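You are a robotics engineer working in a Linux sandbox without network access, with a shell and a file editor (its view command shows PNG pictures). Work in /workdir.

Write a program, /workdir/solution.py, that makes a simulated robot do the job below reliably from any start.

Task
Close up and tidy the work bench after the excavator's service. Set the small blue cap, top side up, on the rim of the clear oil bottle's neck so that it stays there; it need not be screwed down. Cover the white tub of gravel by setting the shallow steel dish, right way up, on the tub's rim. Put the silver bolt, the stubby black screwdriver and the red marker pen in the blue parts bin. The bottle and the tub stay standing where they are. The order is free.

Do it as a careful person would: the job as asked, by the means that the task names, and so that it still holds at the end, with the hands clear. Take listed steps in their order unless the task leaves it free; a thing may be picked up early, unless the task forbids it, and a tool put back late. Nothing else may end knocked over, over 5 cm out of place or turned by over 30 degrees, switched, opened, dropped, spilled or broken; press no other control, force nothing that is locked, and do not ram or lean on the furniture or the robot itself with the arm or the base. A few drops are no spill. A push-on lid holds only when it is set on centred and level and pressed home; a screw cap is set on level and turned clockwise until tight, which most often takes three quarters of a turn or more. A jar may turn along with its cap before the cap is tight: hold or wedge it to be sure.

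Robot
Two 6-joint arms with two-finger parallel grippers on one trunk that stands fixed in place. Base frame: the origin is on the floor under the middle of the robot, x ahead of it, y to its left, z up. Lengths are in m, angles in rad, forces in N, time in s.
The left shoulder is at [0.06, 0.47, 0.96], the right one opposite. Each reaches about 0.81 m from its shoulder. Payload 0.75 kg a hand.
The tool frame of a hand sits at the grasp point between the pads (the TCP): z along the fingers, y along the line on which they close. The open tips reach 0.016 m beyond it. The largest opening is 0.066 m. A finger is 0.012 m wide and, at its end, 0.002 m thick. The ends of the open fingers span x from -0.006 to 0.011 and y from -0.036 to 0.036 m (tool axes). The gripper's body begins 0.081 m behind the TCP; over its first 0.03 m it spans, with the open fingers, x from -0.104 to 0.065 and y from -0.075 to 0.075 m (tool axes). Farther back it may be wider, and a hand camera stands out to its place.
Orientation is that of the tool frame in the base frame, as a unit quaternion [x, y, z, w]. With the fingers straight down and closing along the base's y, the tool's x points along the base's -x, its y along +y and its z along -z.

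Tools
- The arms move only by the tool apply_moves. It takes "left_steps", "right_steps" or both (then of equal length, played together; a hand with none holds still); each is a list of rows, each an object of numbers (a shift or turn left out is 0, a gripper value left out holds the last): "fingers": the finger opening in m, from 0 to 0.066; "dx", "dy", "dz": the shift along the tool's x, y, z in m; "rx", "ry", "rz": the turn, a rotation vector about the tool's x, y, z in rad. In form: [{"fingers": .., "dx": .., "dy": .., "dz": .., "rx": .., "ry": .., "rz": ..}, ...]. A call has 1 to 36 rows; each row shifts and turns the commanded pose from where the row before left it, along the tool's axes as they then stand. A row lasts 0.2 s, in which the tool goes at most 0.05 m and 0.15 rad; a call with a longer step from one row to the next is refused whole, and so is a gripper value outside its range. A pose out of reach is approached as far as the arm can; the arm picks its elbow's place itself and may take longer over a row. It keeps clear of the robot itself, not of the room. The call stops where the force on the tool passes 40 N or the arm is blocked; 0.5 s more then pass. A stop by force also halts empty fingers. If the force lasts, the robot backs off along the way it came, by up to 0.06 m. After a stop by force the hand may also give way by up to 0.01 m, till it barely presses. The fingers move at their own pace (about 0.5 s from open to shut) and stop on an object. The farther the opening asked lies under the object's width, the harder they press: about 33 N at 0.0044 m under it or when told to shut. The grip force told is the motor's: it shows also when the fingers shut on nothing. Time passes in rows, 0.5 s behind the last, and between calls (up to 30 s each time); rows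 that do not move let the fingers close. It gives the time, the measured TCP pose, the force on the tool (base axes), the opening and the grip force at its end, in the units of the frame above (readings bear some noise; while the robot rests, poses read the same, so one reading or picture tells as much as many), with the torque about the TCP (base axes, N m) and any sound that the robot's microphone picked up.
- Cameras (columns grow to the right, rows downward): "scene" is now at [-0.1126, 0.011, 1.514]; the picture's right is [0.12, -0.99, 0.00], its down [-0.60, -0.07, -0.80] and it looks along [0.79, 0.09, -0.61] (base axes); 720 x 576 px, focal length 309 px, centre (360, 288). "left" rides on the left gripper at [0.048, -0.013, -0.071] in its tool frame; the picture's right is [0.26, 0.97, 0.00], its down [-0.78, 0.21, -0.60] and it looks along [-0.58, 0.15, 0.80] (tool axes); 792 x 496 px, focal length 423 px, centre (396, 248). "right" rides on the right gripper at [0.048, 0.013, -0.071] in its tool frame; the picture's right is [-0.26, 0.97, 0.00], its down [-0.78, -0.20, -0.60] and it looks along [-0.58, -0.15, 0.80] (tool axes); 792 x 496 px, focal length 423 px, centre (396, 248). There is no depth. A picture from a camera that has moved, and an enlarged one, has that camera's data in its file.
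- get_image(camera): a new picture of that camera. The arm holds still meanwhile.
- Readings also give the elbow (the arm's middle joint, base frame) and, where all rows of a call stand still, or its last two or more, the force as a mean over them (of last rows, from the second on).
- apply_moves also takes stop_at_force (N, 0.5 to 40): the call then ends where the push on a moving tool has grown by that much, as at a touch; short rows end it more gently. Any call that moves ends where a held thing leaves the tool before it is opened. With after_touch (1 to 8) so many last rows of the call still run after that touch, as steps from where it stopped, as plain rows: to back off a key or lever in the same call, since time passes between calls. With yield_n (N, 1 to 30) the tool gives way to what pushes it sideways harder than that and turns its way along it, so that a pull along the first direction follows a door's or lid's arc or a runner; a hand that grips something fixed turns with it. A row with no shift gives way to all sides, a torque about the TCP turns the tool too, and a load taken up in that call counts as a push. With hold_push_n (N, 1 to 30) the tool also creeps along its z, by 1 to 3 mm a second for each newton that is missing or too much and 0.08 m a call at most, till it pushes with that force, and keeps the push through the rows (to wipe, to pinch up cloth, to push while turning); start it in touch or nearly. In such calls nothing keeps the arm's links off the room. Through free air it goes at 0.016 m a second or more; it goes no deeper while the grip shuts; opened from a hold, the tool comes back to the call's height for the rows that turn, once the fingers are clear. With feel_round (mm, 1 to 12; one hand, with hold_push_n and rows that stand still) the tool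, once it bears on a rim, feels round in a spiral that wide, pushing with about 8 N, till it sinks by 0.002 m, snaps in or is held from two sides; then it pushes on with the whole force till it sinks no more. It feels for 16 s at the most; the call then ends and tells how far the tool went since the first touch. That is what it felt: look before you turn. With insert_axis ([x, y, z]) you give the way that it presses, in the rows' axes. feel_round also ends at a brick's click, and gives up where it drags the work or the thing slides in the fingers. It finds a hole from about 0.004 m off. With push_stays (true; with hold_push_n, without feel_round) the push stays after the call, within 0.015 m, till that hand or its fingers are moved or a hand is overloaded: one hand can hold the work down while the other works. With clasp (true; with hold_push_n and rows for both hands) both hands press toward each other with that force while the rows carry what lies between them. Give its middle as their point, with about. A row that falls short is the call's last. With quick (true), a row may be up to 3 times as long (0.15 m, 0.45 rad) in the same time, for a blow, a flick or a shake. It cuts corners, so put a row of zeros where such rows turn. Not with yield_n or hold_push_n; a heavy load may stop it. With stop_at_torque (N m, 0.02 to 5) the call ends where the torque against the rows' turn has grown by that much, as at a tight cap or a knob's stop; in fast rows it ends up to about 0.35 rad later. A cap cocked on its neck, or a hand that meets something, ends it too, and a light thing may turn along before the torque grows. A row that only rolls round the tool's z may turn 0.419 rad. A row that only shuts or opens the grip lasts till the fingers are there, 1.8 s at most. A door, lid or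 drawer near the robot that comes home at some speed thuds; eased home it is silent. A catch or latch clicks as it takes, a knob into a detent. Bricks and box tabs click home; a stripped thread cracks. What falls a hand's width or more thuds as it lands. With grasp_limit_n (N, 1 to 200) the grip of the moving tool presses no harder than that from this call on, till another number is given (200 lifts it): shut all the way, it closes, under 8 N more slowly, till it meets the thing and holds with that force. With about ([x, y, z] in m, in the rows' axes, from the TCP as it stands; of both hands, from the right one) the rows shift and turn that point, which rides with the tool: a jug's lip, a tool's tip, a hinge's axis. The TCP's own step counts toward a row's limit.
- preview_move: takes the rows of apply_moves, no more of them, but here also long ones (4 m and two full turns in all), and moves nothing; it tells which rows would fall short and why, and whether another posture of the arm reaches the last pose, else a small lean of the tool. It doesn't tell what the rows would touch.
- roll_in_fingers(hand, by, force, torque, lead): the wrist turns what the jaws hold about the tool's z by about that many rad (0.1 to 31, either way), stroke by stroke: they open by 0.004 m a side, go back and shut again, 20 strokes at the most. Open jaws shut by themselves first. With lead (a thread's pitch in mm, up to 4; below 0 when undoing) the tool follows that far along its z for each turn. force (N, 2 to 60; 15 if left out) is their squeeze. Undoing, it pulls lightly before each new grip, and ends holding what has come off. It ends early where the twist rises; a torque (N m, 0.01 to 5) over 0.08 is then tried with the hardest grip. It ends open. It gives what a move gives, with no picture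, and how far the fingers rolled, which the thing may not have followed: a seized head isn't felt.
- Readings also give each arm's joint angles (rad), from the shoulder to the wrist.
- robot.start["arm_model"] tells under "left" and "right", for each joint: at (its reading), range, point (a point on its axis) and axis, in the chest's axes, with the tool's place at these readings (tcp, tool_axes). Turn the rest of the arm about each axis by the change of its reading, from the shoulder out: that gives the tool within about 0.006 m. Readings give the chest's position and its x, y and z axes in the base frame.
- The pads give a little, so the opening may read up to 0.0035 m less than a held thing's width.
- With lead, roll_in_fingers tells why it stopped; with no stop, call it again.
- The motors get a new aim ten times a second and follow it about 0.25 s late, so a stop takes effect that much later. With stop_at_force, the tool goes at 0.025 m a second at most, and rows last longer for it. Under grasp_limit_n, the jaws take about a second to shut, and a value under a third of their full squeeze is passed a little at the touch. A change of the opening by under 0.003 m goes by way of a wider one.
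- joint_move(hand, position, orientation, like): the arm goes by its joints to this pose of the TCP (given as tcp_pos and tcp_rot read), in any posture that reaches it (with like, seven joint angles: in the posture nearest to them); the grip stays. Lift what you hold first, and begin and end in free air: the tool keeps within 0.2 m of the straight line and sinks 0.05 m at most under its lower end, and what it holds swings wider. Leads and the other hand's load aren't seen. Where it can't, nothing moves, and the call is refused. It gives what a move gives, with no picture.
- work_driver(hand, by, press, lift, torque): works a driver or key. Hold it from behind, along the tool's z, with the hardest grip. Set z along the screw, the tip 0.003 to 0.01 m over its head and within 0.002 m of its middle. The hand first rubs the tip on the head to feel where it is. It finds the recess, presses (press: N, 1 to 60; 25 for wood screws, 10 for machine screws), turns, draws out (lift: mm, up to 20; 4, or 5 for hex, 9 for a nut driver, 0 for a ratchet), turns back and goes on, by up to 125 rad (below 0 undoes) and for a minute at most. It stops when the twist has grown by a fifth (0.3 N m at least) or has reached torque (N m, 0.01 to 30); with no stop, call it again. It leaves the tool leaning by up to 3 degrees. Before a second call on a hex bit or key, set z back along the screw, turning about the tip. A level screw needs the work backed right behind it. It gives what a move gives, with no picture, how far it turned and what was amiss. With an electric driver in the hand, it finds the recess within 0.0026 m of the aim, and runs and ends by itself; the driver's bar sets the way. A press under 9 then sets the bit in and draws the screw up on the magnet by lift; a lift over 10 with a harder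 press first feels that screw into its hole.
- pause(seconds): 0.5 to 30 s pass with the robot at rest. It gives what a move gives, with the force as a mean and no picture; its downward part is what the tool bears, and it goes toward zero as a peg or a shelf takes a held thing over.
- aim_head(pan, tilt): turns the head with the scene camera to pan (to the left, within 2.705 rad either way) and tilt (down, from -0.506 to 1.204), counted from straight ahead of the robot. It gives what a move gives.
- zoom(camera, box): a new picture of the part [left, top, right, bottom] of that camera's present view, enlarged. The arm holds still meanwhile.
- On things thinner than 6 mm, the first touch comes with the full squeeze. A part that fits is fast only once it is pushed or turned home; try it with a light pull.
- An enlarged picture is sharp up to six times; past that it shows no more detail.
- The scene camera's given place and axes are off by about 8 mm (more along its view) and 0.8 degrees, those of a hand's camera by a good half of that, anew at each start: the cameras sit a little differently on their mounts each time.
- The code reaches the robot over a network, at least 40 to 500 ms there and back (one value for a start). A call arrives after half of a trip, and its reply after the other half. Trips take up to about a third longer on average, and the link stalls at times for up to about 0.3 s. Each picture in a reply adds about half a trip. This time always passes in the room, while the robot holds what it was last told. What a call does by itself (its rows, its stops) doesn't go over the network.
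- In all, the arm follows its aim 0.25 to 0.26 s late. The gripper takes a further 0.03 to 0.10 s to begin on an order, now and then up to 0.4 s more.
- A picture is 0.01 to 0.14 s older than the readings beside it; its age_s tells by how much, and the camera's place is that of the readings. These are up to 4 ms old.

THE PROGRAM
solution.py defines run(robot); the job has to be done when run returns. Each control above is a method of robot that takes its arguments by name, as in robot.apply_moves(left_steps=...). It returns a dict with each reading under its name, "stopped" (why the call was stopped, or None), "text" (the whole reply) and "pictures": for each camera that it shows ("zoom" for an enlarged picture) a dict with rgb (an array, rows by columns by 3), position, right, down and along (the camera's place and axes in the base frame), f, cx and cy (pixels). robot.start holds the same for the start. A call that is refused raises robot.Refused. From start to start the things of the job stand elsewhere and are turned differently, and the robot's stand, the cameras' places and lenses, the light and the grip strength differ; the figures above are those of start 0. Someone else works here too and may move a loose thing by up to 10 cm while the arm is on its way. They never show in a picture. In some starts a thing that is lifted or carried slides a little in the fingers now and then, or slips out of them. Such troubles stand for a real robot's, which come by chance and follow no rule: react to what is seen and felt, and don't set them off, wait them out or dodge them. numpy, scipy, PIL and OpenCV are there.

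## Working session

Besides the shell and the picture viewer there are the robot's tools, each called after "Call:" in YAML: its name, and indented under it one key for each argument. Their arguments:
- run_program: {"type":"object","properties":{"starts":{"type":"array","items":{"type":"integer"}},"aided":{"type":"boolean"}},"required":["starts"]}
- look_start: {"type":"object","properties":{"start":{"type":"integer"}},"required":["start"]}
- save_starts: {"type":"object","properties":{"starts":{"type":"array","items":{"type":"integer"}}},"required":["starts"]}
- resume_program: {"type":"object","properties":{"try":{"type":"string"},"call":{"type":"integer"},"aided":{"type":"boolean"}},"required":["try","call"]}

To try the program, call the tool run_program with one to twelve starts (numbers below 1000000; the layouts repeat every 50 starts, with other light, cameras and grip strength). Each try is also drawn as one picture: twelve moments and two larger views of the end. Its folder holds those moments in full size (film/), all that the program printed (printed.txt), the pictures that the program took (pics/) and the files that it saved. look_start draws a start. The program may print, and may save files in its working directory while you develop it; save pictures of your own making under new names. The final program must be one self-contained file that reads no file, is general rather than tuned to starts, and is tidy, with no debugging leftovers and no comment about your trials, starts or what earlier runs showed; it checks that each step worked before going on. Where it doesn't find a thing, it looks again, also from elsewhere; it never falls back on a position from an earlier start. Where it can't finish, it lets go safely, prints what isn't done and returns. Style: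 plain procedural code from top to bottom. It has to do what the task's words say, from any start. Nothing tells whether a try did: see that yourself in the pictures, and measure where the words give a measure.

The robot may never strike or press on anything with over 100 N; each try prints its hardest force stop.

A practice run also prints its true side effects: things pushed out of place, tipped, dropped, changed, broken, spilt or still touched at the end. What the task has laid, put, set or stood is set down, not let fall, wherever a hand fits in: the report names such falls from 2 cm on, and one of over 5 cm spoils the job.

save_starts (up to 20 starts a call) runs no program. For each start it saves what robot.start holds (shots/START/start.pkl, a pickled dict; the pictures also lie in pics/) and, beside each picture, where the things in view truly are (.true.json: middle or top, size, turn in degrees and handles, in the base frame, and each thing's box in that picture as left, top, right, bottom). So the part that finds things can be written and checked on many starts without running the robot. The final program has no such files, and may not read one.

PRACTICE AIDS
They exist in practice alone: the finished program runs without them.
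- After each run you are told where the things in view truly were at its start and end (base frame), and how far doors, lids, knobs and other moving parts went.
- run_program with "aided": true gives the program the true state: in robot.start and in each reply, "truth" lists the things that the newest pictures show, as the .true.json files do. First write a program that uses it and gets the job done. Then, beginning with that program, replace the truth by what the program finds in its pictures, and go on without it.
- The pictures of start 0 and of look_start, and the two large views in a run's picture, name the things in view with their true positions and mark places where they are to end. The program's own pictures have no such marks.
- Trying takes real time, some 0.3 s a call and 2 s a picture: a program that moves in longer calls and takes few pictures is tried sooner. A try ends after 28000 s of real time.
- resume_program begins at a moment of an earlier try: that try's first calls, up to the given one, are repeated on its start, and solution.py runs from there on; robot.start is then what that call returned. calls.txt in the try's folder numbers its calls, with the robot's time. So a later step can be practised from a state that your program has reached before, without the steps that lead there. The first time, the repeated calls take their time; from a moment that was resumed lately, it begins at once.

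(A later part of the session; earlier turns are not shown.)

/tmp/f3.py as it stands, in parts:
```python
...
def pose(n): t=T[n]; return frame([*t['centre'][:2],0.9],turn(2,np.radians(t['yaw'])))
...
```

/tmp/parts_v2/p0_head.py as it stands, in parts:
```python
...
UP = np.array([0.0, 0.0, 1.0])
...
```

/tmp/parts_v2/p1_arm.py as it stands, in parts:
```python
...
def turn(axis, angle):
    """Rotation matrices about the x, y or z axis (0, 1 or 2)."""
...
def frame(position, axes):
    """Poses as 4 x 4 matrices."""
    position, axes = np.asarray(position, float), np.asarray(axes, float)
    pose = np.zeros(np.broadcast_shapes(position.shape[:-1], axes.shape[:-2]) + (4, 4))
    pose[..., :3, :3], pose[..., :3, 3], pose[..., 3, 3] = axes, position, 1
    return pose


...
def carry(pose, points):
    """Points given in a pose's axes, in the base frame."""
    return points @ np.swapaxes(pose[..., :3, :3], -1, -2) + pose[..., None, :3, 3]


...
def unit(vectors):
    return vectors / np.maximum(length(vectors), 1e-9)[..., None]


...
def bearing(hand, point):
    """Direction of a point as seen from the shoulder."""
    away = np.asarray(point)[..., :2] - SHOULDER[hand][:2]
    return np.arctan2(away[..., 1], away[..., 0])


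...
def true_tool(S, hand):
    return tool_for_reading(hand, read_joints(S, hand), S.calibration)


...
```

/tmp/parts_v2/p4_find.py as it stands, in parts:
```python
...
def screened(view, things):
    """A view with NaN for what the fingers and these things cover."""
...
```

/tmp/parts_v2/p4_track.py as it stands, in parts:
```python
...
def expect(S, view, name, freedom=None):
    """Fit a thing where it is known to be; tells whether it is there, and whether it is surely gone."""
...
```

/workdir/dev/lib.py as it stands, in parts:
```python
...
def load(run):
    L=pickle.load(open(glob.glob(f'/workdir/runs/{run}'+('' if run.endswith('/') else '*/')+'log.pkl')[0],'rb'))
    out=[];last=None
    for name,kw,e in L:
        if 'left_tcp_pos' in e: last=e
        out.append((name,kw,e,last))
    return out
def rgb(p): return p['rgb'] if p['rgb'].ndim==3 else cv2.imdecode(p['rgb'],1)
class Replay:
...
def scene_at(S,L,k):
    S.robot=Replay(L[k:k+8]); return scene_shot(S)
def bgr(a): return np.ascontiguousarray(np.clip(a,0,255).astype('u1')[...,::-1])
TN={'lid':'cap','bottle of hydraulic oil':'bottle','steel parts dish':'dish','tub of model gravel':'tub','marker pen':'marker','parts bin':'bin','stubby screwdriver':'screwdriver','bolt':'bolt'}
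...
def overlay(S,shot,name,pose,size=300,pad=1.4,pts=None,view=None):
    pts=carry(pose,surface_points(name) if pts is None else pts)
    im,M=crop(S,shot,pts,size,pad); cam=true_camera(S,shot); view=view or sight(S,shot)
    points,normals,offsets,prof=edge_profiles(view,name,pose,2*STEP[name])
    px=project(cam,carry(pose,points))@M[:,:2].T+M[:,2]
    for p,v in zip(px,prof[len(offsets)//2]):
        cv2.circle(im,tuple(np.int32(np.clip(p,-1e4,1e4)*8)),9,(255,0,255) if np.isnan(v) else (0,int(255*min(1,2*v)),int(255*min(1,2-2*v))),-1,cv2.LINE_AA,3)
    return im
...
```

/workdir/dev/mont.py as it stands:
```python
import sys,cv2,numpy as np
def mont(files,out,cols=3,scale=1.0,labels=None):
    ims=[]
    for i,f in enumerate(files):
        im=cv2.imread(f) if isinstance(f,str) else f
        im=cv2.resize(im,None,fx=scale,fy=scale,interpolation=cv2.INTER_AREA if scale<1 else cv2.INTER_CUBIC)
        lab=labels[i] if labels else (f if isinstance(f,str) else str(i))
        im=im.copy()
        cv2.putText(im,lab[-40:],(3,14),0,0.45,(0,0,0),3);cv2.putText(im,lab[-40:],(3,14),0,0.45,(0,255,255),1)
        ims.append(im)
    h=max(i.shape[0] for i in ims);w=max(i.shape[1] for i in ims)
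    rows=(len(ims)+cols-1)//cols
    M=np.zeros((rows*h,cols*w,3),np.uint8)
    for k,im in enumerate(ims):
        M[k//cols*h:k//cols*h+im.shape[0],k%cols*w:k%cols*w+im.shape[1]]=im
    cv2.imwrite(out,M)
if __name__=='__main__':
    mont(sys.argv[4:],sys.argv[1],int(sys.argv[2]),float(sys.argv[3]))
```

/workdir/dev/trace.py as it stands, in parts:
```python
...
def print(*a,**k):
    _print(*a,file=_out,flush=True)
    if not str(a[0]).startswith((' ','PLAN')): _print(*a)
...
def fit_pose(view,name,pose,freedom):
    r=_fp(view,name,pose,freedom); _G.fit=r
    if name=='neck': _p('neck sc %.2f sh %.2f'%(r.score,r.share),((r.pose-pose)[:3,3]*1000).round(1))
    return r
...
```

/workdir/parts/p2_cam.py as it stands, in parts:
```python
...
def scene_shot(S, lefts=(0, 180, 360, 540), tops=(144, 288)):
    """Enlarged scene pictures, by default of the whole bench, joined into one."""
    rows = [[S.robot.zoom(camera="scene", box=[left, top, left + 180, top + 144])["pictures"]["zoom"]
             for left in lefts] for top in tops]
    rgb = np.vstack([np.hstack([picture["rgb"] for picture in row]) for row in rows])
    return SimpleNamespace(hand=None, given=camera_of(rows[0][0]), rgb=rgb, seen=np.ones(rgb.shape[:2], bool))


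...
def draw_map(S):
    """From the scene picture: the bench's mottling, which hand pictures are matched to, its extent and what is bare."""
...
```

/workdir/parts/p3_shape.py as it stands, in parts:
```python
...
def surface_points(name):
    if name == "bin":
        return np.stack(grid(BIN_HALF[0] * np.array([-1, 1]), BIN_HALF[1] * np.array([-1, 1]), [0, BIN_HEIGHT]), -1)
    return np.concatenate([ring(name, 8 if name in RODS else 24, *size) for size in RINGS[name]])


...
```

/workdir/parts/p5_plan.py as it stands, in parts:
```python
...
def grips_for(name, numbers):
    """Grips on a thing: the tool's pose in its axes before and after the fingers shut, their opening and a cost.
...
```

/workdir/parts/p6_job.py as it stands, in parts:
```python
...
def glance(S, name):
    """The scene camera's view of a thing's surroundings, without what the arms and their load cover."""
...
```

```bash
cd /workdir && cat dev/pics.py; grep -h "load dish" runs/015_start20/trace.txt runs/015_start23/trace.txt runs/014_start14/printed.txt runs/015_start25/trace.txt | cut -c1-150; cat > /tmp/v.py <<'E'
exec(open('/workdir/dev/lib.py').read())
ims=[]
for run in ('015_start20/','015_start23/','015_start25/'):
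    L=load(run); ks=[int(l.split()[0]) for l in open('/workdir/runs/'+run+'trace.txt') if 'load dish' in l][-2:]
    for k in ks: ims.append(cv2.resize(bgr(rgb(list(L[k][2]['pictures'].values())[0])),None,fx=0.75,fy=0.75))
cv2.imwrite('/workdir/view/m.png',np.vstack([np.hstack(ims[i:i+2]) for i in range(0,6,2)]))
E
python3 /tmp/v.py
```

```text
exec(open('/workdir/dev/lib.py').read())
L=load(sys.argv[1]); ks=[int(k) for k in sys.argv[2].split(',')]; sc=float(sys.argv[3]) if len(sys.argv)>3 else 0.6
mont([bgr(rgb(list(L[k][2]['pictures'].values())[0])) for k in ks],'/workdir/view/m.png',int(sys.argv[4]) if len(sys.argv)>4 else 3,sc,[f"{k} {L[k][1].get('tag')}" for k in ks])
   196 load dish True sc 0.58 sh 0.21 err [ 6.4 14.7 -4.9] yaw 0 tilt 7/5 gap 0.0025 [35.1 55.2 50.7]
   200 load dish True sc 0.61 sh 0.21 err [-1.  14.4 -5.9] yaw 0 tilt 5/6 gap 0.0025 [36.2 55.3 48.6]
   213 load dish True sc 0.61 sh 0.32 err [ 3.4 -0.9 -0.6] yaw 0 tilt 3/2 gap 0.0032 [28.8 55.4 42.7]
   217 load dish True sc 0.56 sh 0.33 err [-2.6 -8.1 -2.2] yaw 0 tilt 6/3 gap 0.0032 [25.4 52.5 46.8]
   197 load dish True sc 0.75 sh 0.21 err [-2.1 12.8  4. ] yaw 0 tilt 5/5 gap 0.0037 [28.4 49.1 46.8]
   199 load dish True sc 0.84 sh 0.21 err [-1.7  9.9  3. ] yaw 0 tilt 4/5 gap 0.0038 [26.9 49.  48.7]
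   238 load dish True sc 0.76 sh 0.29 err [-0.5  4.3  0.8] yaw 0 tilt 4/3 gap 0.0026 [  6.6 -52.4  51. ]
   242 load dish True sc 0.68 sh 0.29 err [4.4 2.4 3.4] yaw 0 tilt 5/6 gap 0.0026 [  9.1 -52.2  52.2]
```

View /workdir/view/m.png

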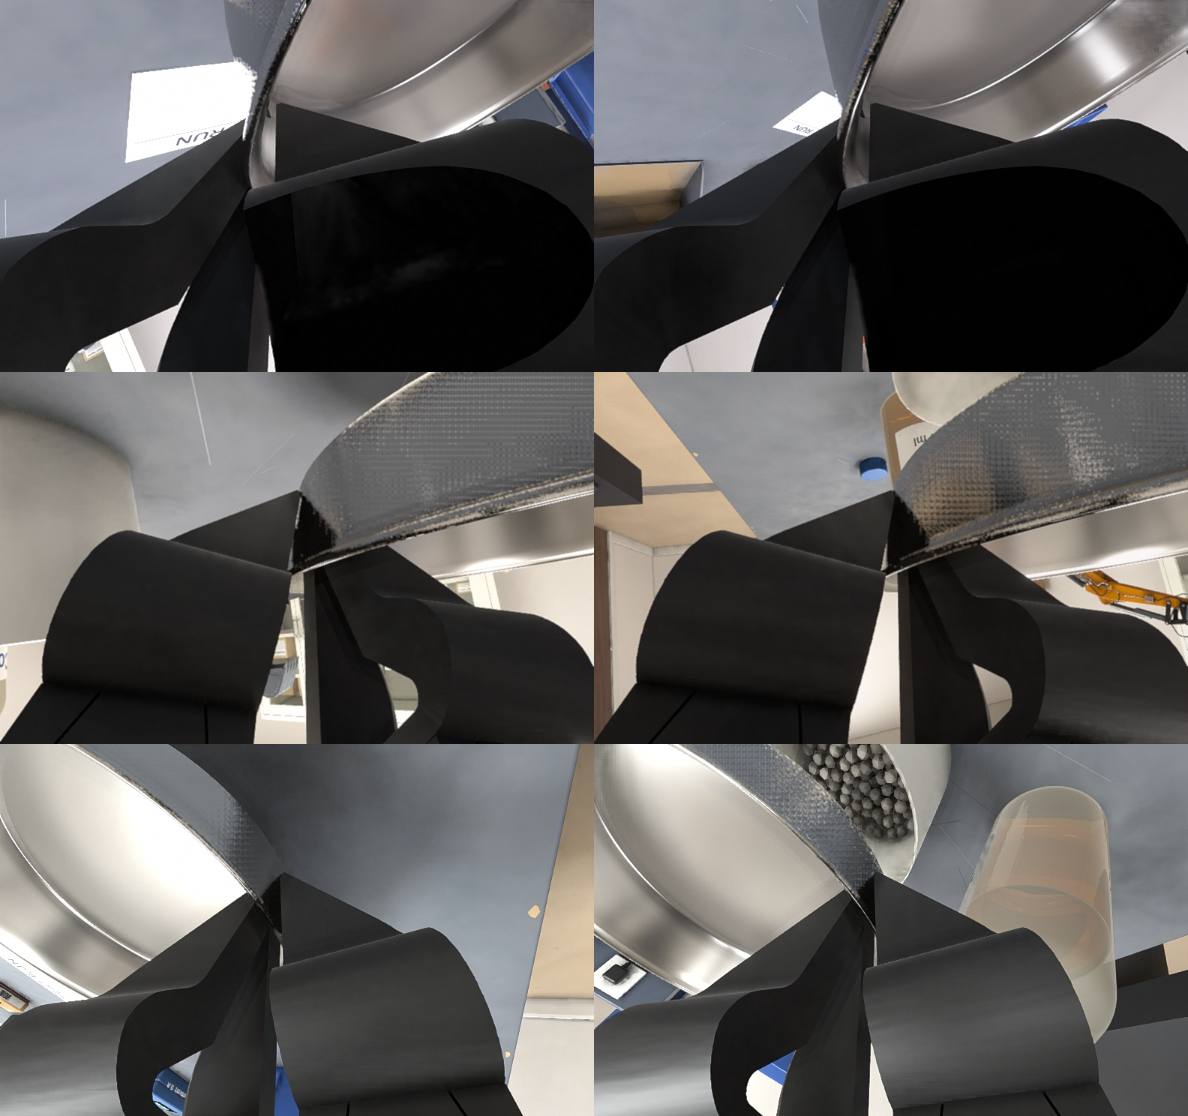

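```bash
cd /workdir && cat > dev/dishscene.py <<'E'
exec(open('/workdir/dev/lib.py').read())
ims=[];out=[]
for d in sorted(glob.glob('/workdir/runs/01[3-5]_*/log.pkl')):
    run=d.split('/')[-2]+'/'; L=load(run)
    ks=[k for k,e in enumerate(L) if e[1].get('tag')=='glance tub']
    if not ks: continue
    k=ks[-1]; j=max(i for i in range(k) if 'state' in L[i][1]); st=pickle.loads(L[j][1]['state']); hand=L[j][1]['camera']
    S=SimpleNamespace(**st); S.reply=L[k][3]; k0=[i for i,e in enumerate(L) if e[0]=='zoom'][0]; S.scene=scene_at(S,L,k0); draw_map(S)
    load_pts=S.load; S.load=NO_LOAD; S.robot=Replay([L[k]]); view=glance(S,'tub'); S.robot=Replay([L[k]]); shot=scene_shot(S,[0],[0])
    P=surface_points('dish'); A=np.linalg.lstsq(np.c_[P,np.ones(len(P))],load_pts,rcond=None)[0].T; rel=frame(A[:,3],Rotation.from_matrix(A[:,:3]).as_matrix())
    tool=true_tool(S,hand); guess=tool@rel
    T={TN[t['name']]:t for e in L[:k+1] for t in e[2].get('truth') or [] if t['name'] in TN}
    ref=S.things['tub'][:2,3]-T['tub']['centre'][:2]
    def err(p): return np.r_[carry(p,np.array([[0,0,.021]]))[0]-T['dish']['centre']-np.r_[ref,0]]*1000
    freedom=np.diag([0.01,0.01,0.005,0.08,0.08,0])[:5]
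    fit=fit_pose(screened(view,{}),'dish',guess,freedom)
    tub=expect(S,screened(view,{'dish':fit.pose}),'tub')
    print(run,hand[0],'guess',err(guess).round(1),'scene',err(fit.pose).round(1),'sc %.2f sh %.2f'%(fit.score,fit.share),'tilt %.0f/%d'%(np.degrees(np.arccos(fit.pose[2,2])),T['dish']['tilt']),'tub',((tub.pose-S.things['tub'])[:2,3]*1000).round(1),flush=True)
    ims.append(overlay(S,shot,'dish',fit.pose,260,1.5,view=screened(view,{})))
while len(ims)%6: ims.append(ims[0]*0)
cv2.imwrite('/workdir/view/m.png',np.vstack([np.hstack(ims[i:i+6]) for i in range(0,len(ims),6)]))
E
python3 dev/dishscene.py
```

```text
013_start10/ r guess [-3.  -1.2  1. ] scene [-3.  -1.2  1. ] sc -0.00 sh 0.00 tilt 5/5 tub [-0.  -0.2]
013_start11/ r guess [-1.9 -1.1 -0.4] scene [  0.1 -13.6   3.7] sc 0.31 sh 0.03 tilt 4/4 tub [-0. -0.]
013_start4/ r guess [2.9 5.9 3.7] scene [2.9 5.9 3.7] sc -0.00 sh 0.00 tilt 5/6 tub [-0.5  0.2]
013_start5/ r guess [-1.8 -0.7 -0.3] scene [-2.6  0.8 -3.7] sc 0.72 sh 0.09 tilt 7/5 tub [0.1 0.2]
013_start6/ l guess [-2.  -0.4  0.1] scene [ 2.3 -0.6 -3.4] sc 0.67 sh 0.32 tilt 5/3 tub [-0.1 -0.5]
013_start7/ r guess [-1.8 -1.1  1.7] scene [-3.6  0.2  1.4] sc 0.51 sh 0.04 tilt 5/6 tub [-0.2  0.2]
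013_start8/ l guess [-1.4  1.  -2.5] scene [-0.5  0.7  0. ] sc 0.65 sh 0.40 tilt 7/6 tub [0.3 0. ]
013_start9/ r guess [-0.5  1.8  0.2] scene [-1.9  3.9  2.3] sc 0.73 sh 0.06 tilt 11/7 tub [ 0.5 -0.2]
014_start12/ r guess [-0.8 -0.1  1.5] scene [-6.1  1.3  2.7] sc 0.61 sh 0.33 tilt 9/7 tub [0.2 0.1]
014_start14/ l guess [-1.3  1.   0.5] scene [-0.7  0.2 -0.6] sc 0.68 sh 0.33 tilt 4/5 tub [ 0.8 -0.1]
014_start15/ r guess [-2.7  2.2 -0.4] scene [-4.6  0.9  3.3] sc 0.68 sh 0.81 tilt 6/7 tub [0.4 0.1]
014_start16/ r guess [-3.4 -3.2  4. ] scene [-7.7  2.2  5. ] sc 0.66 sh 0.60 tilt 5/5 tub [1.1 0. ]
014_start17/ r guess [-0.   0.7  0.4] scene [-1.7  0.5 -0.2] sc 0.69 sh 0.21 tilt 7/6 tub [0.2 0.2]
014_start18/ l guess [-2.4  2.4  4.8] scene [-2.4  2.4  4.8] sc -0.00 sh 0.00 tilt 5/4 tub [0.1 0.3]
014_start19/ l guess [-1.5  1.4  0.6] scene [-3.2  0.7  1.3] sc 0.71 sh 0.18 tilt 6/5 tub [ 0.  -0.5]
014_start2/ r guess [-2.7 -3.2  1.5] scene [-3.3  0.9  1.8] sc 0.69 sh 0.22 tilt 6/6 tub [-0. -0.]
014_start21/ l guess [-3.3  5.7  3.8] scene [-6.8  2.4  5.1] sc 0.72 sh 0.38 tilt 4/4 tub [ 0.6 -0.2]
014_start22/ r guess [ 0.4 -2.9  1.7] scene [-0.  -0.3 -0.1] sc 0.63 sh 0.90 tilt 8/9 tub [ 0.3 -0. ]
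015_start13/ l guess [-1.3  4.2  2.2] scene [-7.6  3.6  6.1] sc 0.67 sh 0.38 tilt 5/5 tub [ 0.4 -0.2]
015_start19/ l guess [-3.7  1.8  0.6] scene [-6.   0.3  4.1] sc 0.58 sh 0.04 tilt 6/5 tub [-0.3 -0.4]
015_start20/ r guess [-0.7 12.3 -6.4] scene [ 3.7 -1.3 -4. ] sc 0.63 sh 0.90 tilt 5/6 tub [ 0.4 -0.3]
015_start23/ l guess [-0.  -6.4 -0.6] scene [ 1.4  0.3 -2.4] sc 0.64 sh 0.30 tilt 4/3 tub [ 0.4 -0.2]
015_start24/ r guess [-1.9  1.5  1.4] scene [-2.2  1.4  1.4] sc 0.41 sh 0.03 tilt 6/7 tub [0.4 0.1]
015_start25/ r guess [-2.  -1.9  5.4] scene [-9.   2.5  6.5] sc 0.63 sh 0.78 tilt 6/6 tub [ 0.4 -0.1]
015_start26/ r guess [-2.9  3.1 11.1] scene [-7.8  6.1  8.9] sc 0.75 sh 0.54 tilt 7/7 tub [ 0.1 -0.4]
015_start28/ r guess [-1.9 -0.   2.3] scene [-2.6 -0.2  0.6] sc 0.85 sh 0.07 tilt 3/5 tub [-0. -0.]
```

View /workdir/view/m.png

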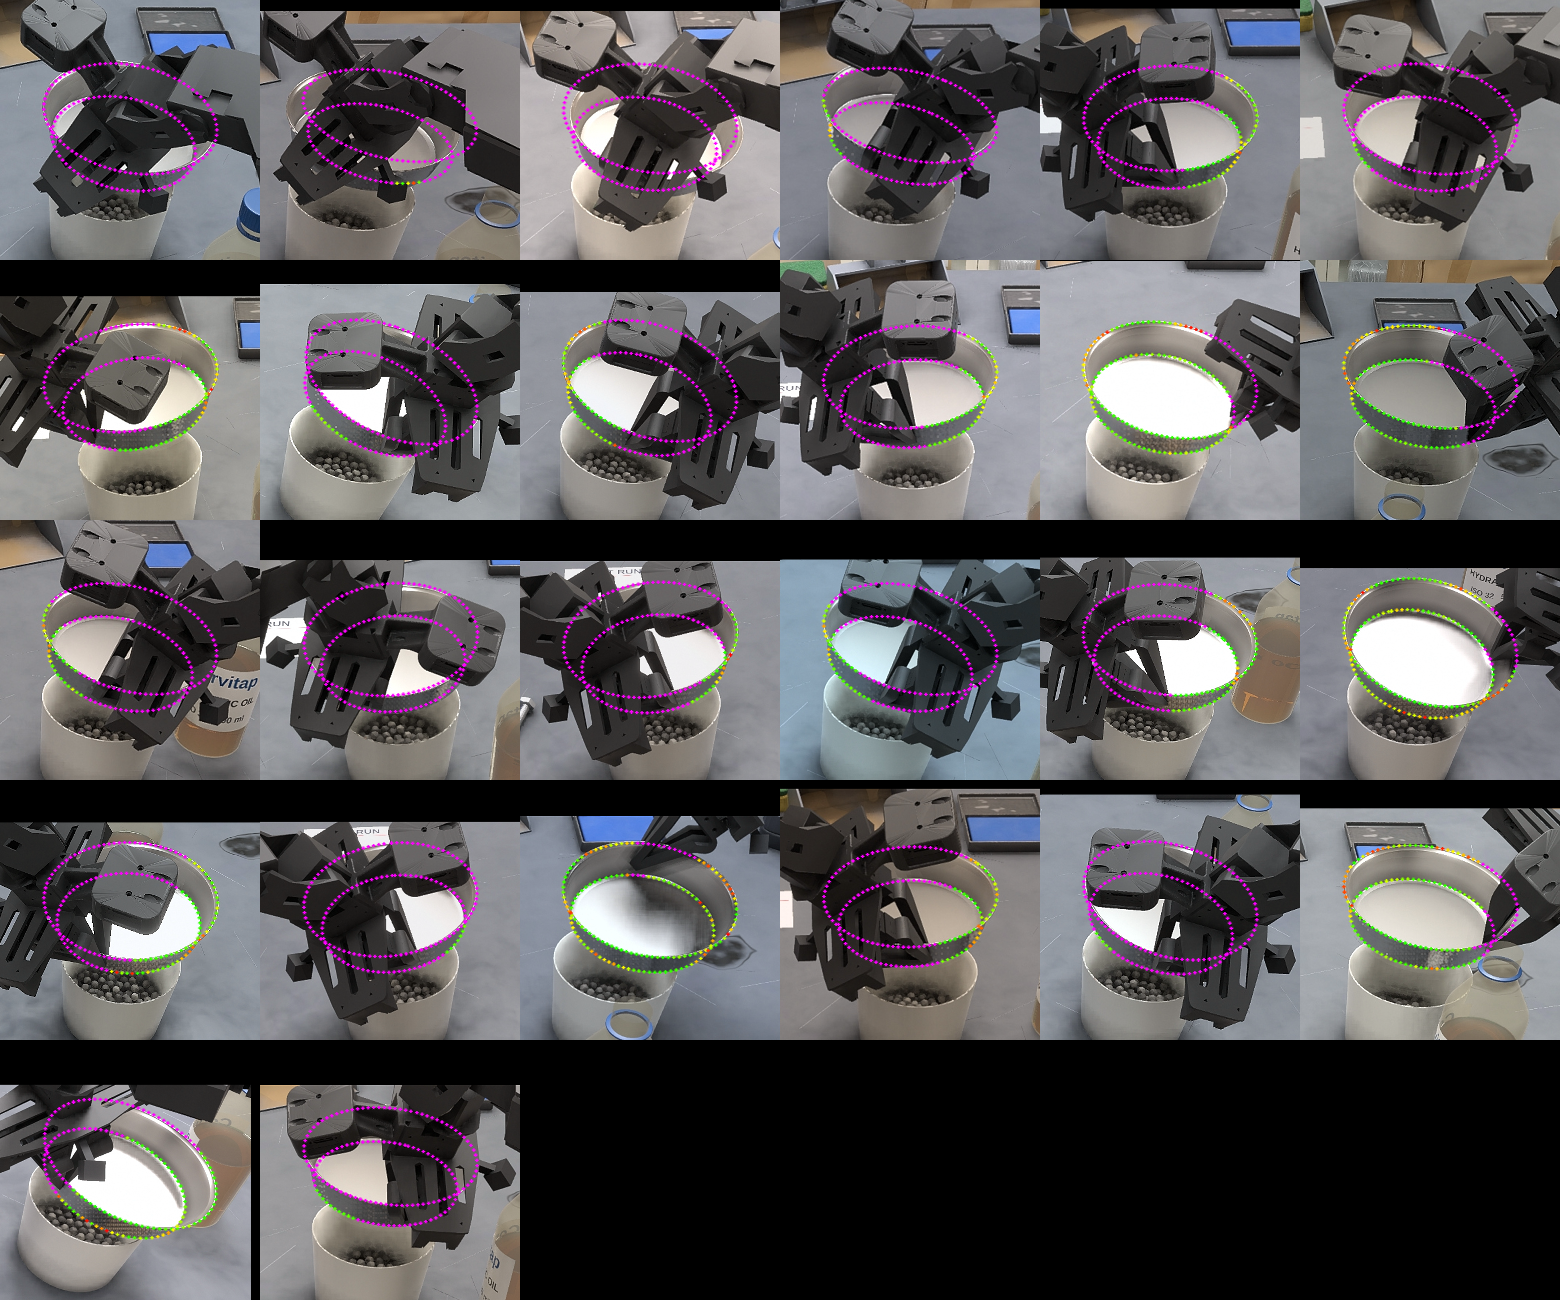

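```bash
cd /workdir && cat > dev/dishhold.py <<'E'
exec(open('/workdir/dev/lib.py').read())
for d in sorted(glob.glob('/workdir/runs/01[3-9]_*/log.pkl')):
    run=d.split('/')[-2]+'/'; L=load(run)
    ks=[k for k,e in enumerate(L) if e[1].get('tag')=='glance tub']
    if not ks: continue
    k=ks[-1]; j=max(i for i in range(k) if 'state' in L[i][1]); st=pickle.loads(L[j][1]['state']); hand=L[j][1]['camera']
    f=d[:-7]+'trace.txt'; f=f if os.path.exists(f) else d[:-7]+'printed.txt'
    lines=open(f).read().split('\n'); pl=[l for l in lines if re.match(r'PLAN \d+ dish',l) and int(l.split()[1])<k][-1]
    nums=np.array(pl.split('[')[1].split(']')[0].split(),float); g=grips_for('dish',nums[None,:5])
    ld=[l for l in lines if 'load dish' in l and int(l.split()[0])<k][-1]; meas=np.array(ld.split('[')[-1][:-1].split(),float)/1000
    S=SimpleNamespace(**st); S.reply=L[k][3]; tool=true_tool(S,hand)
    T={TN[t['name']]:t for e in L[:k+1] for t in e[2].get('truth') or [] if t['name'] in TN}
    ref=S.things['tub'][:2,3]-T['tub']['centre'][:2]
    nominal=tool@np.linalg.inv(g.hold[0]); c=T['dish']['centre']+np.r_[ref,0]
    P=surface_points('dish'); A=np.linalg.lstsq(np.c_[P,np.ones(len(P))],S.load,rcond=None)[0].T; first=tool@frame(A[:,3],A[:,:3])
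    mid=lambda p:carry(p,np.array([[0,0,.021]]))[0]
    out=unit((mid(nominal)-tool[:3,3]-tool[:3,:3]@PAD)*[1,1,0]); ax=np.array([out,np.cross(UP,out),UP])
    b=bearing(hand,c); ax2=turn(2,b).T
    print('%-13s'%run,hand[0],'side %d pitch %.2f'%(nums[1]>0,nums[2]),'out%4.0f'%np.degrees(np.arctan2(*(ax2@out)[1::-1])),'nominal',(ax@(mid(nominal)-c)*1000).round(0),(ax2@(mid(nominal)-c)*1000).round(0)[:2],'1st',(ax2@(mid(first)-c)*1000).round(0)[:2],ld.split()[5],'tilt',T['dish']['tilt'])
E
python3 dev/dishhold.py
```

```text
013_start10/  r side 0 pitch -0.63 out -84 nominal [ 2.  1. -3.] [ 1. -2.] 1st [-3.  1.] 0.66 tilt 5
013_start11/  r side 0 pitch -0.63 out -74 nominal [ 1. -2.  2.] [-2. -2.] 1st [-2. -0.] 0.76 tilt 4
013_start4/   r side 0 pitch -0.46 out -69 nominal [0. 6. 8.] [6. 2.] 1st [6. 3.] 0.80 tilt 6
013_start5/   r side 0 pitch -0.63 out -61 nominal [ 1.  4. -0.] [4. 1.] 1st [-2.  0.] 0.65 tilt 5
013_start6/   l side 1 pitch -0.64 out  45 nominal [ 1. -4. -0.] [ 4. -2.] 1st [-1. -2.] 0.72 tilt 3
013_start7/   r side 0 pitch -0.36 out -58 nominal [ 3. -2. -1.] [-0. -3.] 1st [-2.  0.] 0.81 tilt 6
013_start8/   l side 1 pitch -0.02 out   9 nominal [ 2. -1. -2.] [ 2. -0.] 1st [-2. -0.] 0.68 tilt 6
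013_start9/   r side 0 pitch -0.04 out -35 nominal [2. 1. 2.] [2. 0.] 1st [0. 2.] 0.73 tilt 7
014_start12/  r side 0 pitch -0.47 out -55 nominal [ 1. -2. -1.] [-1. -2.] 1st [-1.  0.] 0.89 tilt 7
014_start14/  l side 1 pitch -0.50 out  37 nominal [ 1. -6.  2.] [ 4. -4.] 1st [-2. -0.] 0.82 tilt 5
014_start15/  r side 1 pitch -0.46 out  38 nominal [ 2.  3. -3.] [-1.  3.] 1st [-1.  3.] 0.67 tilt 7
014_start16/  r side 0 pitch -0.14 out   3 nominal [1. 3. 1.] [0. 3.] 1st [-5. -1.] 0.69 tilt 5
014_start17/  r side 0 pitch -0.51 out -58 nominal [ 2. -1.  0.] [ 0. -2.] 1st [0. 1.] 0.81 tilt 6
014_start18/  l side 1 pitch -0.03 out  31 nominal [ 0. -4.  6.] [ 2. -3.] 1st [-3. -0.] 0.70 tilt 4
014_start19/  l side 1 pitch -0.56 out  58 nominal [ 2. -4. -2.] [ 5. -0.] 1st [-2. -0.] 0.82 tilt 5
014_start2/   r side 0 pitch -0.43 out -51 nominal [2. 0. 2.] [ 1. -2.] 1st [-4. -1.] 0.83 tilt 6
014_start21/  l side 1 pitch -0.71 out  46 nominal [-3.  1.  6.] [-2. -1.] 1st [-7. -0.] 0.67 tilt 4
014_start22/  r side 1 pitch -0.45 out  49 nominal [ 0. -2.  2.] [ 1. -1.] 1st [-2. -2.] 0.72 tilt 9
015_start13/  l side 1 pitch -0.38 out  34 nominal [ 1.  1. -2.] [0. 2.] 1st [-4.  1.] 0.79 tilt 5
015_start19/  l side 1 pitch -0.58 out  59 nominal [-0. -5.  3.] [ 4. -3.] 1st [-4. -2.] 0.81 tilt 5
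015_start20/  r side 1 pitch -0.81 out 138 nominal [ 2. -6.  1.] [3. 6.] 1st [ 6. 11.] 0.61 tilt 6
015_start23/  l side 1 pitch -0.74 out  50 nominal [ 2. -5. -3.] [ 5. -1.] 1st [ 5. -4.] 0.56 tilt 3
015_start24/  r side 0 pitch -0.25 out -48 nominal [1. 6. 5.] [5. 3.] 1st [-1.  2.] 0.80 tilt 7
015_start25/  r side 0 pitch -0.13 out  21 nominal [ 1. -2.  5.] [ 2. -1.] 1st [-3. -1.] 0.68 tilt 6
015_start26/  r side 0 pitch 0.02 out-100 nominal [2. 6. 7.] [ 6. -3.] 1st [-1.  4.] 0.71 tilt 7
015_start28/  r side 0 pitch -0.05 out -32 nominal [ 4. -3. -2.] [ 2. -5.] 1st [-2.  1.] 0.77 tilt 5
```

```bash
cd /workdir && cat runs/01[3-5]_*/trace.txt runs/01[34]_*/printed.txt 2>/dev/null | grep "load cap" | awk '{print $6}' | sort -n | awk '{a[NR]=$1} END{print NR, a[1],a[2],a[3],a[5],a[10],a[int(NR/2)]}'; sed -n '/PLAN.*cap/,$p' runs/015_start19/trace.txt | sed -E 's/ +/ /g; s/yaw -?[0-9]+ //g; s/ @[0-9]+//g; s/gap [0-9.]+//' | cut -c1-130 | head -90
```

```text
190 0.68 0.69 0.70 0.71 0.71 0.75
PLAN 232 cap right bottle 0.6 [ 0.04 -0.9 -0.47 0.02 0. 0. 0. 0.26 0. 0. 0. 0. ] T[cap 0.540 -0.400 0.908 tilt 0]
 236 expect cap right sc 0.81 sh 1.00 there err [ 4.7 -5.4 0. ] tilt 0/0
 237 aim [-0.4 0.3] above 29.5
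 242 lower left 0.0 T[cap 0.540 -0.400 0.908 tilt 0] 
 243 aim [0.4 0.1] above 6.4
 244 expect cap right sc 0.82 sh 1.00 there err [ 4. -5.5 0. ] tilt 0/0
 248 lower left -2.0 T[cap 0.540 -0.400 0.908 tilt 0] 
 251 load cap True sc 0.79 sh 1.00 err [ 3. -5.2 1.1] tilt 1/0  [ 7.9 0.1 15.2]
 255 load cap True sc 0.83 sh 1.00 err [ 4.8 -6.2 1. ] tilt 5/6  [ 7.9 0.1 15.2]
 256 expect bottle None sc 0.75 sh 1.00 there err [ 6.3 -6.1 0. ] tilt 0/0
 258 aim [ 0.7 -1.4] above 40.8
 262 lower left -1.4 T[cap 0.577 -0.253 1.101 tilt 2] T[bottle 0.576 -0.252 0.994 tilt 0]
 262 aim [-0.5 0.4] above 6.6
 263 load cap True sc 0.76 sh 1.00 err [ 4.4 -5.8 1.1] tilt 1/2  [ 7.9 0.1 15.2]
 263 neck sc 0.82 sh 0.53 [-1.6 0.1 0.3]
 265 lower left -1.5 T[cap 0.577 -0.252 1.098 tilt 2] T[bottle 0.576 -0.252 0.994 tilt 0]
 270 aim [-1.4 -1.4] above -0.1
 271 load cap True sc 0.73 sh 1.00 err [ 4.9 -6.5 1.2] tilt 0/0  [ 7.9 0.1 15.2]
 271 neck sc 0.90 sh 0.55 [-1.4 -0.3 -0.3]
 285 lower left -0.0 T[cap 0.576 -0.252 1.099 tilt 1] T[bottle 0.576 -0.252 0.994 tilt 0]
 290 aim [-1.2 -0.3] above -1.0
 291 load cap True sc 0.73 sh 1.00 err [ 4.3 -6.2 0.6] tilt 0/1  [ 7.9 0.1 15.2]
 291 neck sc 0.90 sh 0.53 [-1.5 0.3 -0. ]
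 300 lower left -0.4 T[cap 0.574 -0.253 1.099 tilt 1] T[bottle 0.576 -0.252 0.994 tilt 0]
 301 aim [ 0.3 -0.1] above 1.3
 302 load cap True sc 0.73 sh 1.00 err [ 5.3 -6.3 0.2] tilt 0/1  [ 7.9 0.1 15.2]
 302 neck sc 0.87 sh 0.60 [-1.3 0.2 0.1]
 302 lower left -3.0 T[cap 0.576 -0.252 1.097 tilt 1] T[bottle 0.576 -0.252 0.994 tilt 0]
 302 aim [ 0.2 -0.2] above 1.0
 306 lower left 7.1 T[cap 0.580 -0.251 1.096 tilt 2] T[bottle 0.576 -0.252 0.994 tilt 0]
 307 load cap True sc 0.75 sh 1.00 err [ 4.9 -5.9 1.1] tilt 1/2  [ 7.9 0.1 15.2]
 307 neck sc 0.84 sh 0.52 [-0.8 0.5 0.3]
 319 lower left 0.7 T[cap 0.578 -0.252 1.100 tilt 2] T[bottle 0.576 -0.252 0.994 tilt 0]
 324 aim [-0.4 -0.1] above 0.6
 325 load cap True sc 0.74 sh 1.00 err [ 4.5 -5.8 1.1] tilt 0/1  [ 7.9 0.1 15.2]
 325 neck sc 0.87 sh 0.59 [-1.3 0.3 0.4]
 336 lower left -3.9 T[cap 0.576 -0.253 1.096 tilt 1] T[bottle 0.576 -0.252 0.994 tilt 0]
 340 aim [-0.3 -0.2] above -1.4
 341 load cap True sc 0.74 sh 1.00 err [ 4.4 -6. 0.8] tilt 0/1  [ 7.9 0.1 15.2]
 341 neck sc 0.89 sh 0.57 [-1.2 0.3 -0.3]
 352 lower left -2.3 T[cap 0.577 -0.253 1.097 tilt 1] T[bottle 0.576 -0.252 0.994 tilt 0]
 353 aim [-0. -0.3] above 1.4
 354 load cap True sc 0.73 sh 1.00 err [ 4.3 -6.4 1. ] tilt 0/1  [ 7.9 0.1 15.2]
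 354 neck sc 0.88 sh 0.59 [-1.3 0.1 0.2]
 362 lower left -1.1 T[cap 0.576 -0.252 1.099 tilt 1] T[bottle 0.576 -0.252 0.994 tilt 0]
 365 aim [-0. -0.] above 3.2
 369 lower left 6.7 T[cap 0.578 -0.251 1.096 tilt 1] T[bottle 0.576 -0.252 0.994 tilt 0]
 370 load cap True sc 0.74 sh 1.00 err [ 5. -6.4 1. ] tilt 1/1  [ 7.9 0.1 15.2]
 370 neck sc 0.85 sh 0.54 [-1. 0.2 0.4]
 381 lower left -0.5 T[cap 0.575 -0.252 1.099 tilt 1] T[bottle 0.576 -0.252 0.994 tilt 0]
 381 aim [-0.3 0.1] above 3.5
 382 load cap True sc 0.74 sh 1.00 err [ 5.5 -6.3 0.3] tilt 1/1  [ 7.9 0.1 15.2]
 382 neck sc 0.86 sh 0.56 [-1.2 0.1 0.2]
 382 lower left -0.9 T[cap 0.575 -0.252 1.099 tilt 1] T[bottle 0.576 -0.252 0.994 tilt 0]
 382 aim [-0.3 0.1] above 3.1
 386 lower left 6.0 T[cap 0.578 -0.252 1.096 tilt 1] T[bottle 0.576 -0.252 0.994 tilt 0]
Trying again: the cap does not come to rest where it should.
 398 expect tub None sc 0.85 sh 0.29 hidden err [ 8.3 -4.5 -0.5] tilt 0/0
 398 survey ['marker', 'screwdriver', 'bolt', 'dish'] missing ['cap'] cpu 115 MB 587 t 529.9
 399 load cap True sc 0.76 sh 1.00 err [ 4.3 -2.5 0. ] tilt 26/27  [ 7.6 0.1 15.9]
 401 load cap True sc 0.82 sh 1.00 err [ 5.3 -5.9 0.8] tilt 3/4  [ 7.9 0.1 15. ]
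 402 expect bottle None sc 0.75 sh 1.00 there err [ 6.7 -6.2 0. ] tilt 0/0
 403 aim [-0.2 -0.3] above 41.9
 408 lower left 0.5 T[cap 0.580 -0.252 1.103 tilt 2] T[bottle 0.576 -0.252 0.994 tilt 0]
 411 aim [-1. -0.5] above 4.0
 412 load cap True sc 0.73 sh 1.00 err [ 4.8 -5.8 0.4] tilt 1/2  [ 8. 0.2 15. ]
 412 neck sc 0.85 sh 0.52 [-1.4 0.4 0.4]
 412 lower left -0.9 T[cap 0.577 -0.253 1.099 tilt 2] T[bottle 0.576 -0.252 0.994 tilt 0]
 417 aim [-0.1 0.1] above 3.1
 418 load cap True sc 0.74 sh 1.00 err [ 4.8 -6.2 0.5] tilt 1/1  [ 8. 0.2 15. ]
 418 neck sc 0.86 sh 0.55 [-1.2 0.2 0.2]
 418 lower left -0.7 T[cap 0.576 -0.252 1.099 tilt 1] T[bottle 0.576 -0.252 0.994 tilt 0]
 418 aim [-0.1 -0.1] above 3.3
 423 lower left 6.3 T[cap 0.578 -0.250 1.096 tilt 1] T[bottle 0.576 -0.252 0.994 tilt 0]
 424 load cap True sc 0.74 sh 1.00 err [ 6. -6.5 0.5] tilt 1/1  [ 8. 0.2 15. ]
 424 neck sc 0.85 sh 0.54 [-0.6 0.4 0.5]
 432 lower left 3.7 T[cap 0.575 -0.253 1.104 tilt 1] T[bottle 0.576 -0.252 0.994 tilt 0]
 434 aim [-0.3 0.1] above 8.2
 435 load cap True sc 0.74 sh 1.00 err [ 4.5 -6.5 0.6] tilt 1/1  [ 8. 0.2 15. ]
 435 neck sc 0.83 sh 0.54 [-1.5 0.2 0.2]
 440 lower left -0.5 T[cap 0.576 -0.251 1.099 tilt 1] T[bottle 0.576 -0.252 0.994 tilt 0]
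 442 aim [0.3 0.2] above 2.7
 443 load cap True sc 0.74 sh 1.00 err [ 5.1 -5.8 1. ] tilt 1/1  [ 8. 0.2 15. ]
 443 neck sc 0.86 sh 0.54 [-1.5 0.3 0.4]
 443 lower left -1.4 T[cap 0.576 -0.252 1.098 tilt 1] T[bottle 0.576 -0.252 0.994 tilt 0]
 446 aim [ 0.3 -0.2] above 2.0
 451 lower left 6.6 T[cap 0.579 -0.250 1.096 tilt 1] T[bottle 0.576 -0.252 0.994 tilt 0]
 452 load cap True sc 0.74 sh 1.00 err [ 5.5 -6.3 0.8] tilt 1/1  [ 8. 0.2 15. ]
 452 neck sc 0.83 sh 0.53 [-0.7 0.7 0.5]
 461 lower left 2.8 T[cap 0.576 -0.253 1.103 tilt 1] T[bottle 0.576 -0.252 0.994 tilt 0]
```

```bash
cd /workdir && cat > dev/capdrift.py <<'E'
exec(open('/workdir/dev/lib.py').read())
import sys
for d in sorted(glob.glob('/workdir/runs/%s*/log.pkl'%sys.argv[1])):
    run=d.split('/')[-2]+'/'; L=load(run)
    f=d[:-7]+'trace.txt'; f=f if os.path.exists(f) else d[:-7]+'printed.txt'
    lines=[l.split() for l in open(f).read().split('\n')]; S=SimpleNamespace(calibration=pickle.load(open(d[:-7]+'cal.pkl','rb')))
    n=0
    for a,b,c in zip(lines,lines[1:],lines[2:]):
        if len(b)>4 and b[1]=='aim' and c[1:3]==['lower','left'] and 'T[bottle' in c:
            k0,k1=int(b[0]),int(c[0]); P=[]; h='right'
            for j in range(k0,k1+1):
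                S.reply=L[j][3]; T=true_tool(S,h); p=carry(T,np.array([[0.008,0,0.015]]))[0]
                if not P: b0=bearing(h,p)
                P.append(p@turn(2,b0))
            P=(np.array(P)-P[0])*1000; n+=1
            if n<4: print('%-12s'%run[:-1],'ok  ' if float(c[3])<2.5 else 'FAIL',' '.join(b[2:]).replace('above',''),'|',' '.join('%.1f,%.1f,%.0f'%tuple(p) for p in P[1:8]))
E
python3 dev/capdrift.py 01[3-5] | cut -c1-170
```

```text
013_start10  ok   [-0.1 0.8]  43.8 | 11.7,1.2,-22 14.1,1.3,-27 15.7,1.4,-32 16.9,1.4,-35 17.5,1.5,-36
013_start10  ok   [-0.3 0.2]  2.9 | 0.3,0.0,-3 1.2,-0.3,-6 1.7,-0.3,-8 2.7,-0.3,-10
013_start11  ok   [-1.3 1. ]  39.3 | 7.5,-0.4,-19 9.9,-0.1,-27 10.4,-0.1,-30 10.5,-0.1,-30 10.9,-0.9,-33
013_start11  ok   [0.2 0.1]  3.0 | 1.2,-1.0,-4 2.2,-0.8,-9
013_start4   ok   [-0.3 -0.5]  43.2 | 10.7,0.3,-24 13.0,0.2,-29 13.4,0.1,-29 15.0,-0.0,-34 15.5,-0.0,-34 16.3,0.2,-37
013_start4   ok   [0.4 0.1]  3.3 | 0.4,-0.6,-2 1.3,-0.6,-5 1.8,-0.3,-7 2.6,-0.3,-9
013_start5   ok   [ 0.1 -1.3]  41.3 | 9.7,0.6,-21 11.9,0.5,-27 13.1,0.7,-30 14.3,0.8,-33
013_start5   FAIL [-0. -0.]  2.6 | 2.9,0.3,-2 3.1,0.3,-2
013_start5   ok   [0. 0.2]  2.0 | 1.1,0.4,-2 2.1,0.5,-6 2.2,0.5,-6 3.1,0.7,-9
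013_start6   ok   [-1.5 0.3]  40.8 | 5.4,-0.2,-23 5.8,-0.8,-27 6.7,-1.2,-31 6.7,-1.0,-34
013_start6   ok   [-0.3 -0. ]  3.3 | 0.6,-1.1,-3 1.6,-0.8,-6 2.5,-0.8,-10
013_start7   ok   [ 0.8 -1.7]  41.7 | 9.9,3.1,-24 12.4,3.0,-30 13.7,2.2,-33
013_start7   ok   [0.1 0.2]  1.6 | 2.7,-0.0,-2 3.8,0.0,-6 4.5,0.2,-8
013_start8   ok   [1. 0.1]  34.7 | 5.3,-0.5,-18 5.9,-0.1,-26 6.5,-0.1,-26 6.6,-0.1,-26
013_start8   ok   [0. 0.2]  1.0 | 0.1,-0.1,-0 0.5,-0.9,-3 0.8,-0.8,-6 1.2,-0.7,-7
013_start9   ok   [ 0.4 -0.7]  39.6 | 6.1,-0.2,-17 8.6,-0.3,-25 9.3,-0.3,-29 9.7,-0.4,-30 10.8,-0.2,-32
013_start9   ok   [0.2 0.6]  2.5 | 1.2,0.1,-2 1.8,0.6,-5 2.6,0.6,-6 2.9,0.8,-8
014_start12  ok   [-1.2 -0.2]  39.0 | 7.9,-0.9,-17 10.3,-1.5,-23 12.4,-1.8,-28 12.8,-1.9,-28 13.9,-1.4,-30 15.0,-1.7,-34
014_start12  FAIL [ 0.3 -0.2]  3.8 | 1.3,1.5,-3 1.5,1.5,-3 2.5,1.1,-3
014_start12  ok   [-0.1 0.1]  2.9 | 0.6,0.0,-2 1.9,0.2,-8 2.2,0.1,-8
014_start14  ok   [-1.4 0.2]  38.0 | 5.9,0.8,-19 7.6,0.8,-24 8.8,1.5,-28 9.2,1.4,-28 9.7,1.5,-28 9.9,0.9,-32
014_start14  ok   [-0.3 0. ]  4.1 | 0.2,-0.7,-3 1.1,-0.7,-9 1.1,-0.7,-10
014_start15  ok   [0.5 0. ]  39.9 | 8.9,-0.6,-17 12.2,-0.7,-25 12.8,-0.7,-28 13.0,-0.8,-28 14.2,-0.6,-33
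014_start15  ok   [0.2 0. ]  2.8 | 0.9,0.1,-3 1.6,0.3,-6 2.2,0.3,-7 2.3,0.4,-8 3.3,0.2,-11
014_start16  ok   [-1.1 0.6]  33.9 | 5.5,0.4,-14 7.5,0.5,-21 8.7,-0.4,-25
014_start16  FAIL [-0.3 -0.2]  2.1 | 1.7,-0.9,-1 1.8,-0.8,-2 1.9,-0.9,-2 2.2,-0.9,-2
014_start16  FAIL [ 0.3 -0.2]  3.5 | 3.1,-0.2,-2 3.5,-0.3,-2 3.6,-0.3,-3 3.8,-0.1,-2
014_start17  ok   [-0.1 0.2]  42.7 | 8.5,0.9,-26 10.0,1.1,-32 10.2,1.1,-32 11.3,1.8,-34
014_start17  FAIL [-0.3 -0.1]  3.4 | 2.0,-0.3,-2 2.1,-0.3,-3 2.2,-0.3,-3 2.7,-0.0,-2
014_start17  ok   [0.2 0.1]  0.9 | -1.7,0.1,0 -0.1,0.0,-1 -0.1,0.3,-7
014_start18  ok   [-0.7 -1.6]  37.8 | 6.6,1.0,-19 7.6,1.1,-22 8.6,1.1,-27 9.6,1.0,-27 10.2,1.2,-29
014_start18  ok   [-0.3 0. ]  2.0 | -0.0,0.4,-1 0.1,0.3,-1 1.8,0.2,-8
014_start19  ok   [-0.1 0.8]  44.4 | 7.8,0.5,-24 9.7,0.4,-31 10.5,0.8,-33 11.7,1.5,-33 11.5,1.4,-39
014_start19  FAIL [-0. -0.1]  1.0 | 2.5,-0.4,1 2.9,-0.3,-0 3.1,-0.3,-0
014_start19  FAIL [0.1 0.1]  2.4 | 1.9,-0.2,-0 3.5,0.0,-1 3.8,-0.0,-1
014_start2   ok   [1.6 0. ]  39.2 | 8.8,0.2,-19 11.2,0.1,-24 12.8,0.9,-27 13.7,0.6,-29 14.6,1.3,-31
014_start2   ok   [-0.1 0.1]  3.6 | 2.0,0.2,-4 2.6,-0.0,-7 2.8,-0.1,-7 3.3,-0.1,-10
014_start21  ok   [-1.4 0.1]  39.0 | 6.8,0.5,-20 8.2,0.7,-26 9.7,0.6,-28 10.0,0.7,-29 10.7,0.5,-32
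014_start21  FAIL [-0.2 -0. ]  3.3 | 0.6,1.6,-2 0.9,1.6,-3 1.0,1.5,-3
014_start21  FAIL [-0.2 -0.2]  1.9 | 2.7,0.1,1 3.1,-0.2,-0
014_start22  ok   [1.1 1.6]  42.0 | 8.5,1.5,-27 8.8,1.1,-29 9.1,1.5,-32 9.5,1.5,-39
014_start22  ok   [0.3 0.1]  1.2 | 0.9,-0.0,-2 0.9,-0.3,-3 1.8,-0.4,-5 2.2,-0.3,-6 2.0,-0.6,-9
015_start13  ok   [-0.5 0.6]  35.0 | 5.5,-0.7,-13 7.8,-1.3,-18 9.2,-1.3,-21 9.0,-1.3,-26
015_start13  FAIL [ 0.2 -0.2]  2.1 | 0.6,-0.0,-0 0.6,-0.0,-0 1.5,-0.2,-1
015_start13  FAIL [-0.1 0.2]  4.6 | 3.4,-0.1,-0 4.2,0.9,-4 4.2,0.7,-5 5.4,0.6,-5
015_start19  ok   [ 0.7 -1.4]  40.8 | 6.6,1.8,-27 7.8,2.0,-31 8.3,2.2,-31 8.8,2.2,-34
015_start19  FAIL [ 0.2 -0.2]  1.0 | 1.3,-0.0,-0 2.8,-0.1,-0 3.2,-0.2,-0 4.1,-0.1,0
015_start19  FAIL [-0. -0.]  3.2 | 2.1,0.2,-1 2.3,0.1,-2 2.4,0.1,-2 2.7,0.1,-2
015_start20  ok   [-1.4 1.3]  42.0 | 10.0,-0.2,-23 12.4,0.3,-28 13.7,0.0,-31 14.2,-1.2,-31 14.8,-1.0,-34
015_start20  ok   [-0. 0.]  4.5 | 1.7,-0.0,-6 2.2,-0.3,-9 2.3,-0.2,-9 3.4,-0.2,-13
015_start23  ok   [0.2 1.3]  40.1 | 7.4,-1.0,-22 9.0,-1.7,-25 9.9,-1.1,-29 9.9,-0.7,-30 11.0,-0.8,-32
015_start23  ok   [-0.1 0.3]  1.7 | 0.1,-1.1,-0 1.0,-1.6,-2 1.7,-1.6,-4 1.5,-1.5,-7
015_start24  ok   [0.5 1.7]  39.3 | 6.2,-0.3,-19 8.5,-0.6,-26 8.7,-1.0,-29 9.7,-1.1,-31
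015_start24  FAIL [-0.2 -0.3]  3.0 | 2.0,0.2,-0 3.0,1.1,-2 3.1,1.1,-2 3.5,1.1,-2 4.0,0.9,-3
015_start24  ok   [0.3 0.1]  -0.3 | 0.3,-0.0,0 1.0,-0.1,-2 1.6,-0.3,-3 1.6,-0.2,-8
015_start25  ok   [ 0.8 -0.3]  40.6 | 8.8,1.5,-20 11.2,1.7,-26 13.3,1.8,-29 13.8,1.6,-30 14.3,1.9,-31 15.4,2.1,-34
015_start25  ok   [0. 0.2]  2.0 | 0.2,0.2,-3 0.7,-0.0,-4 1.0,0.0,-5 1.5,0.1,-9
015_start26  ok   [1.3 0.9]  39.0 | 10.1,-0.0,-17 13.3,0.1,-24 15.0,0.1,-27 16.2,-0.1,-29 16.9,-0.3,-30 18.4,-0.1,-33
015_start26  ok   [-0.1 -0.3]  3.0 | -0.0,-0.1,-3 0.3,-0.2,-3 2.5,0.1,-7 3.3,0.2,-9
015_start27  ok   [-1.8 -0.8]  41.1 | 6.4,1.1,-21 8.2,0.9,-27 8.7,0.9,-31 9.5,1.3,-33
015_start27  ok   [ 0.1 -0.2]  0.9 | 0.2,0.8,-0 1.4,0.8,-2 1.2,0.8,-6 1.4,0.9,-6 2.2,1.6,-10
015_start28  ok   [-0.1 0.1]  41.8 | 7.9,-2.0,-22 10.4,-2.0,-27 11.8,-2.3,-32 12.3,-1.9,-33
015_start28  ok   [-0.2 0.3]  2.0 | 1.4,-0.0,-1 2.6,-0.2,-8
015_start29  ok   [-0.3 1. ]  45.9 | 9.3,0.0,-23 11.1,0.1,-30 13.2,0.2,-33 14.7,0.2,-37 15.1,0.3,-37 15.1,0.1,-41
015_start29  FAIL [1.6 1.3]  3.2 | 1.2,0.6,-1 1.8,0.8,-3 2.3,0.9,-3 3.0,0.9,-3
015_start29  FAIL [0.9 0.2]  1.1 | 1.8,0.8,-1 2.5,0.9,-1 3.1,0.4,-0
```

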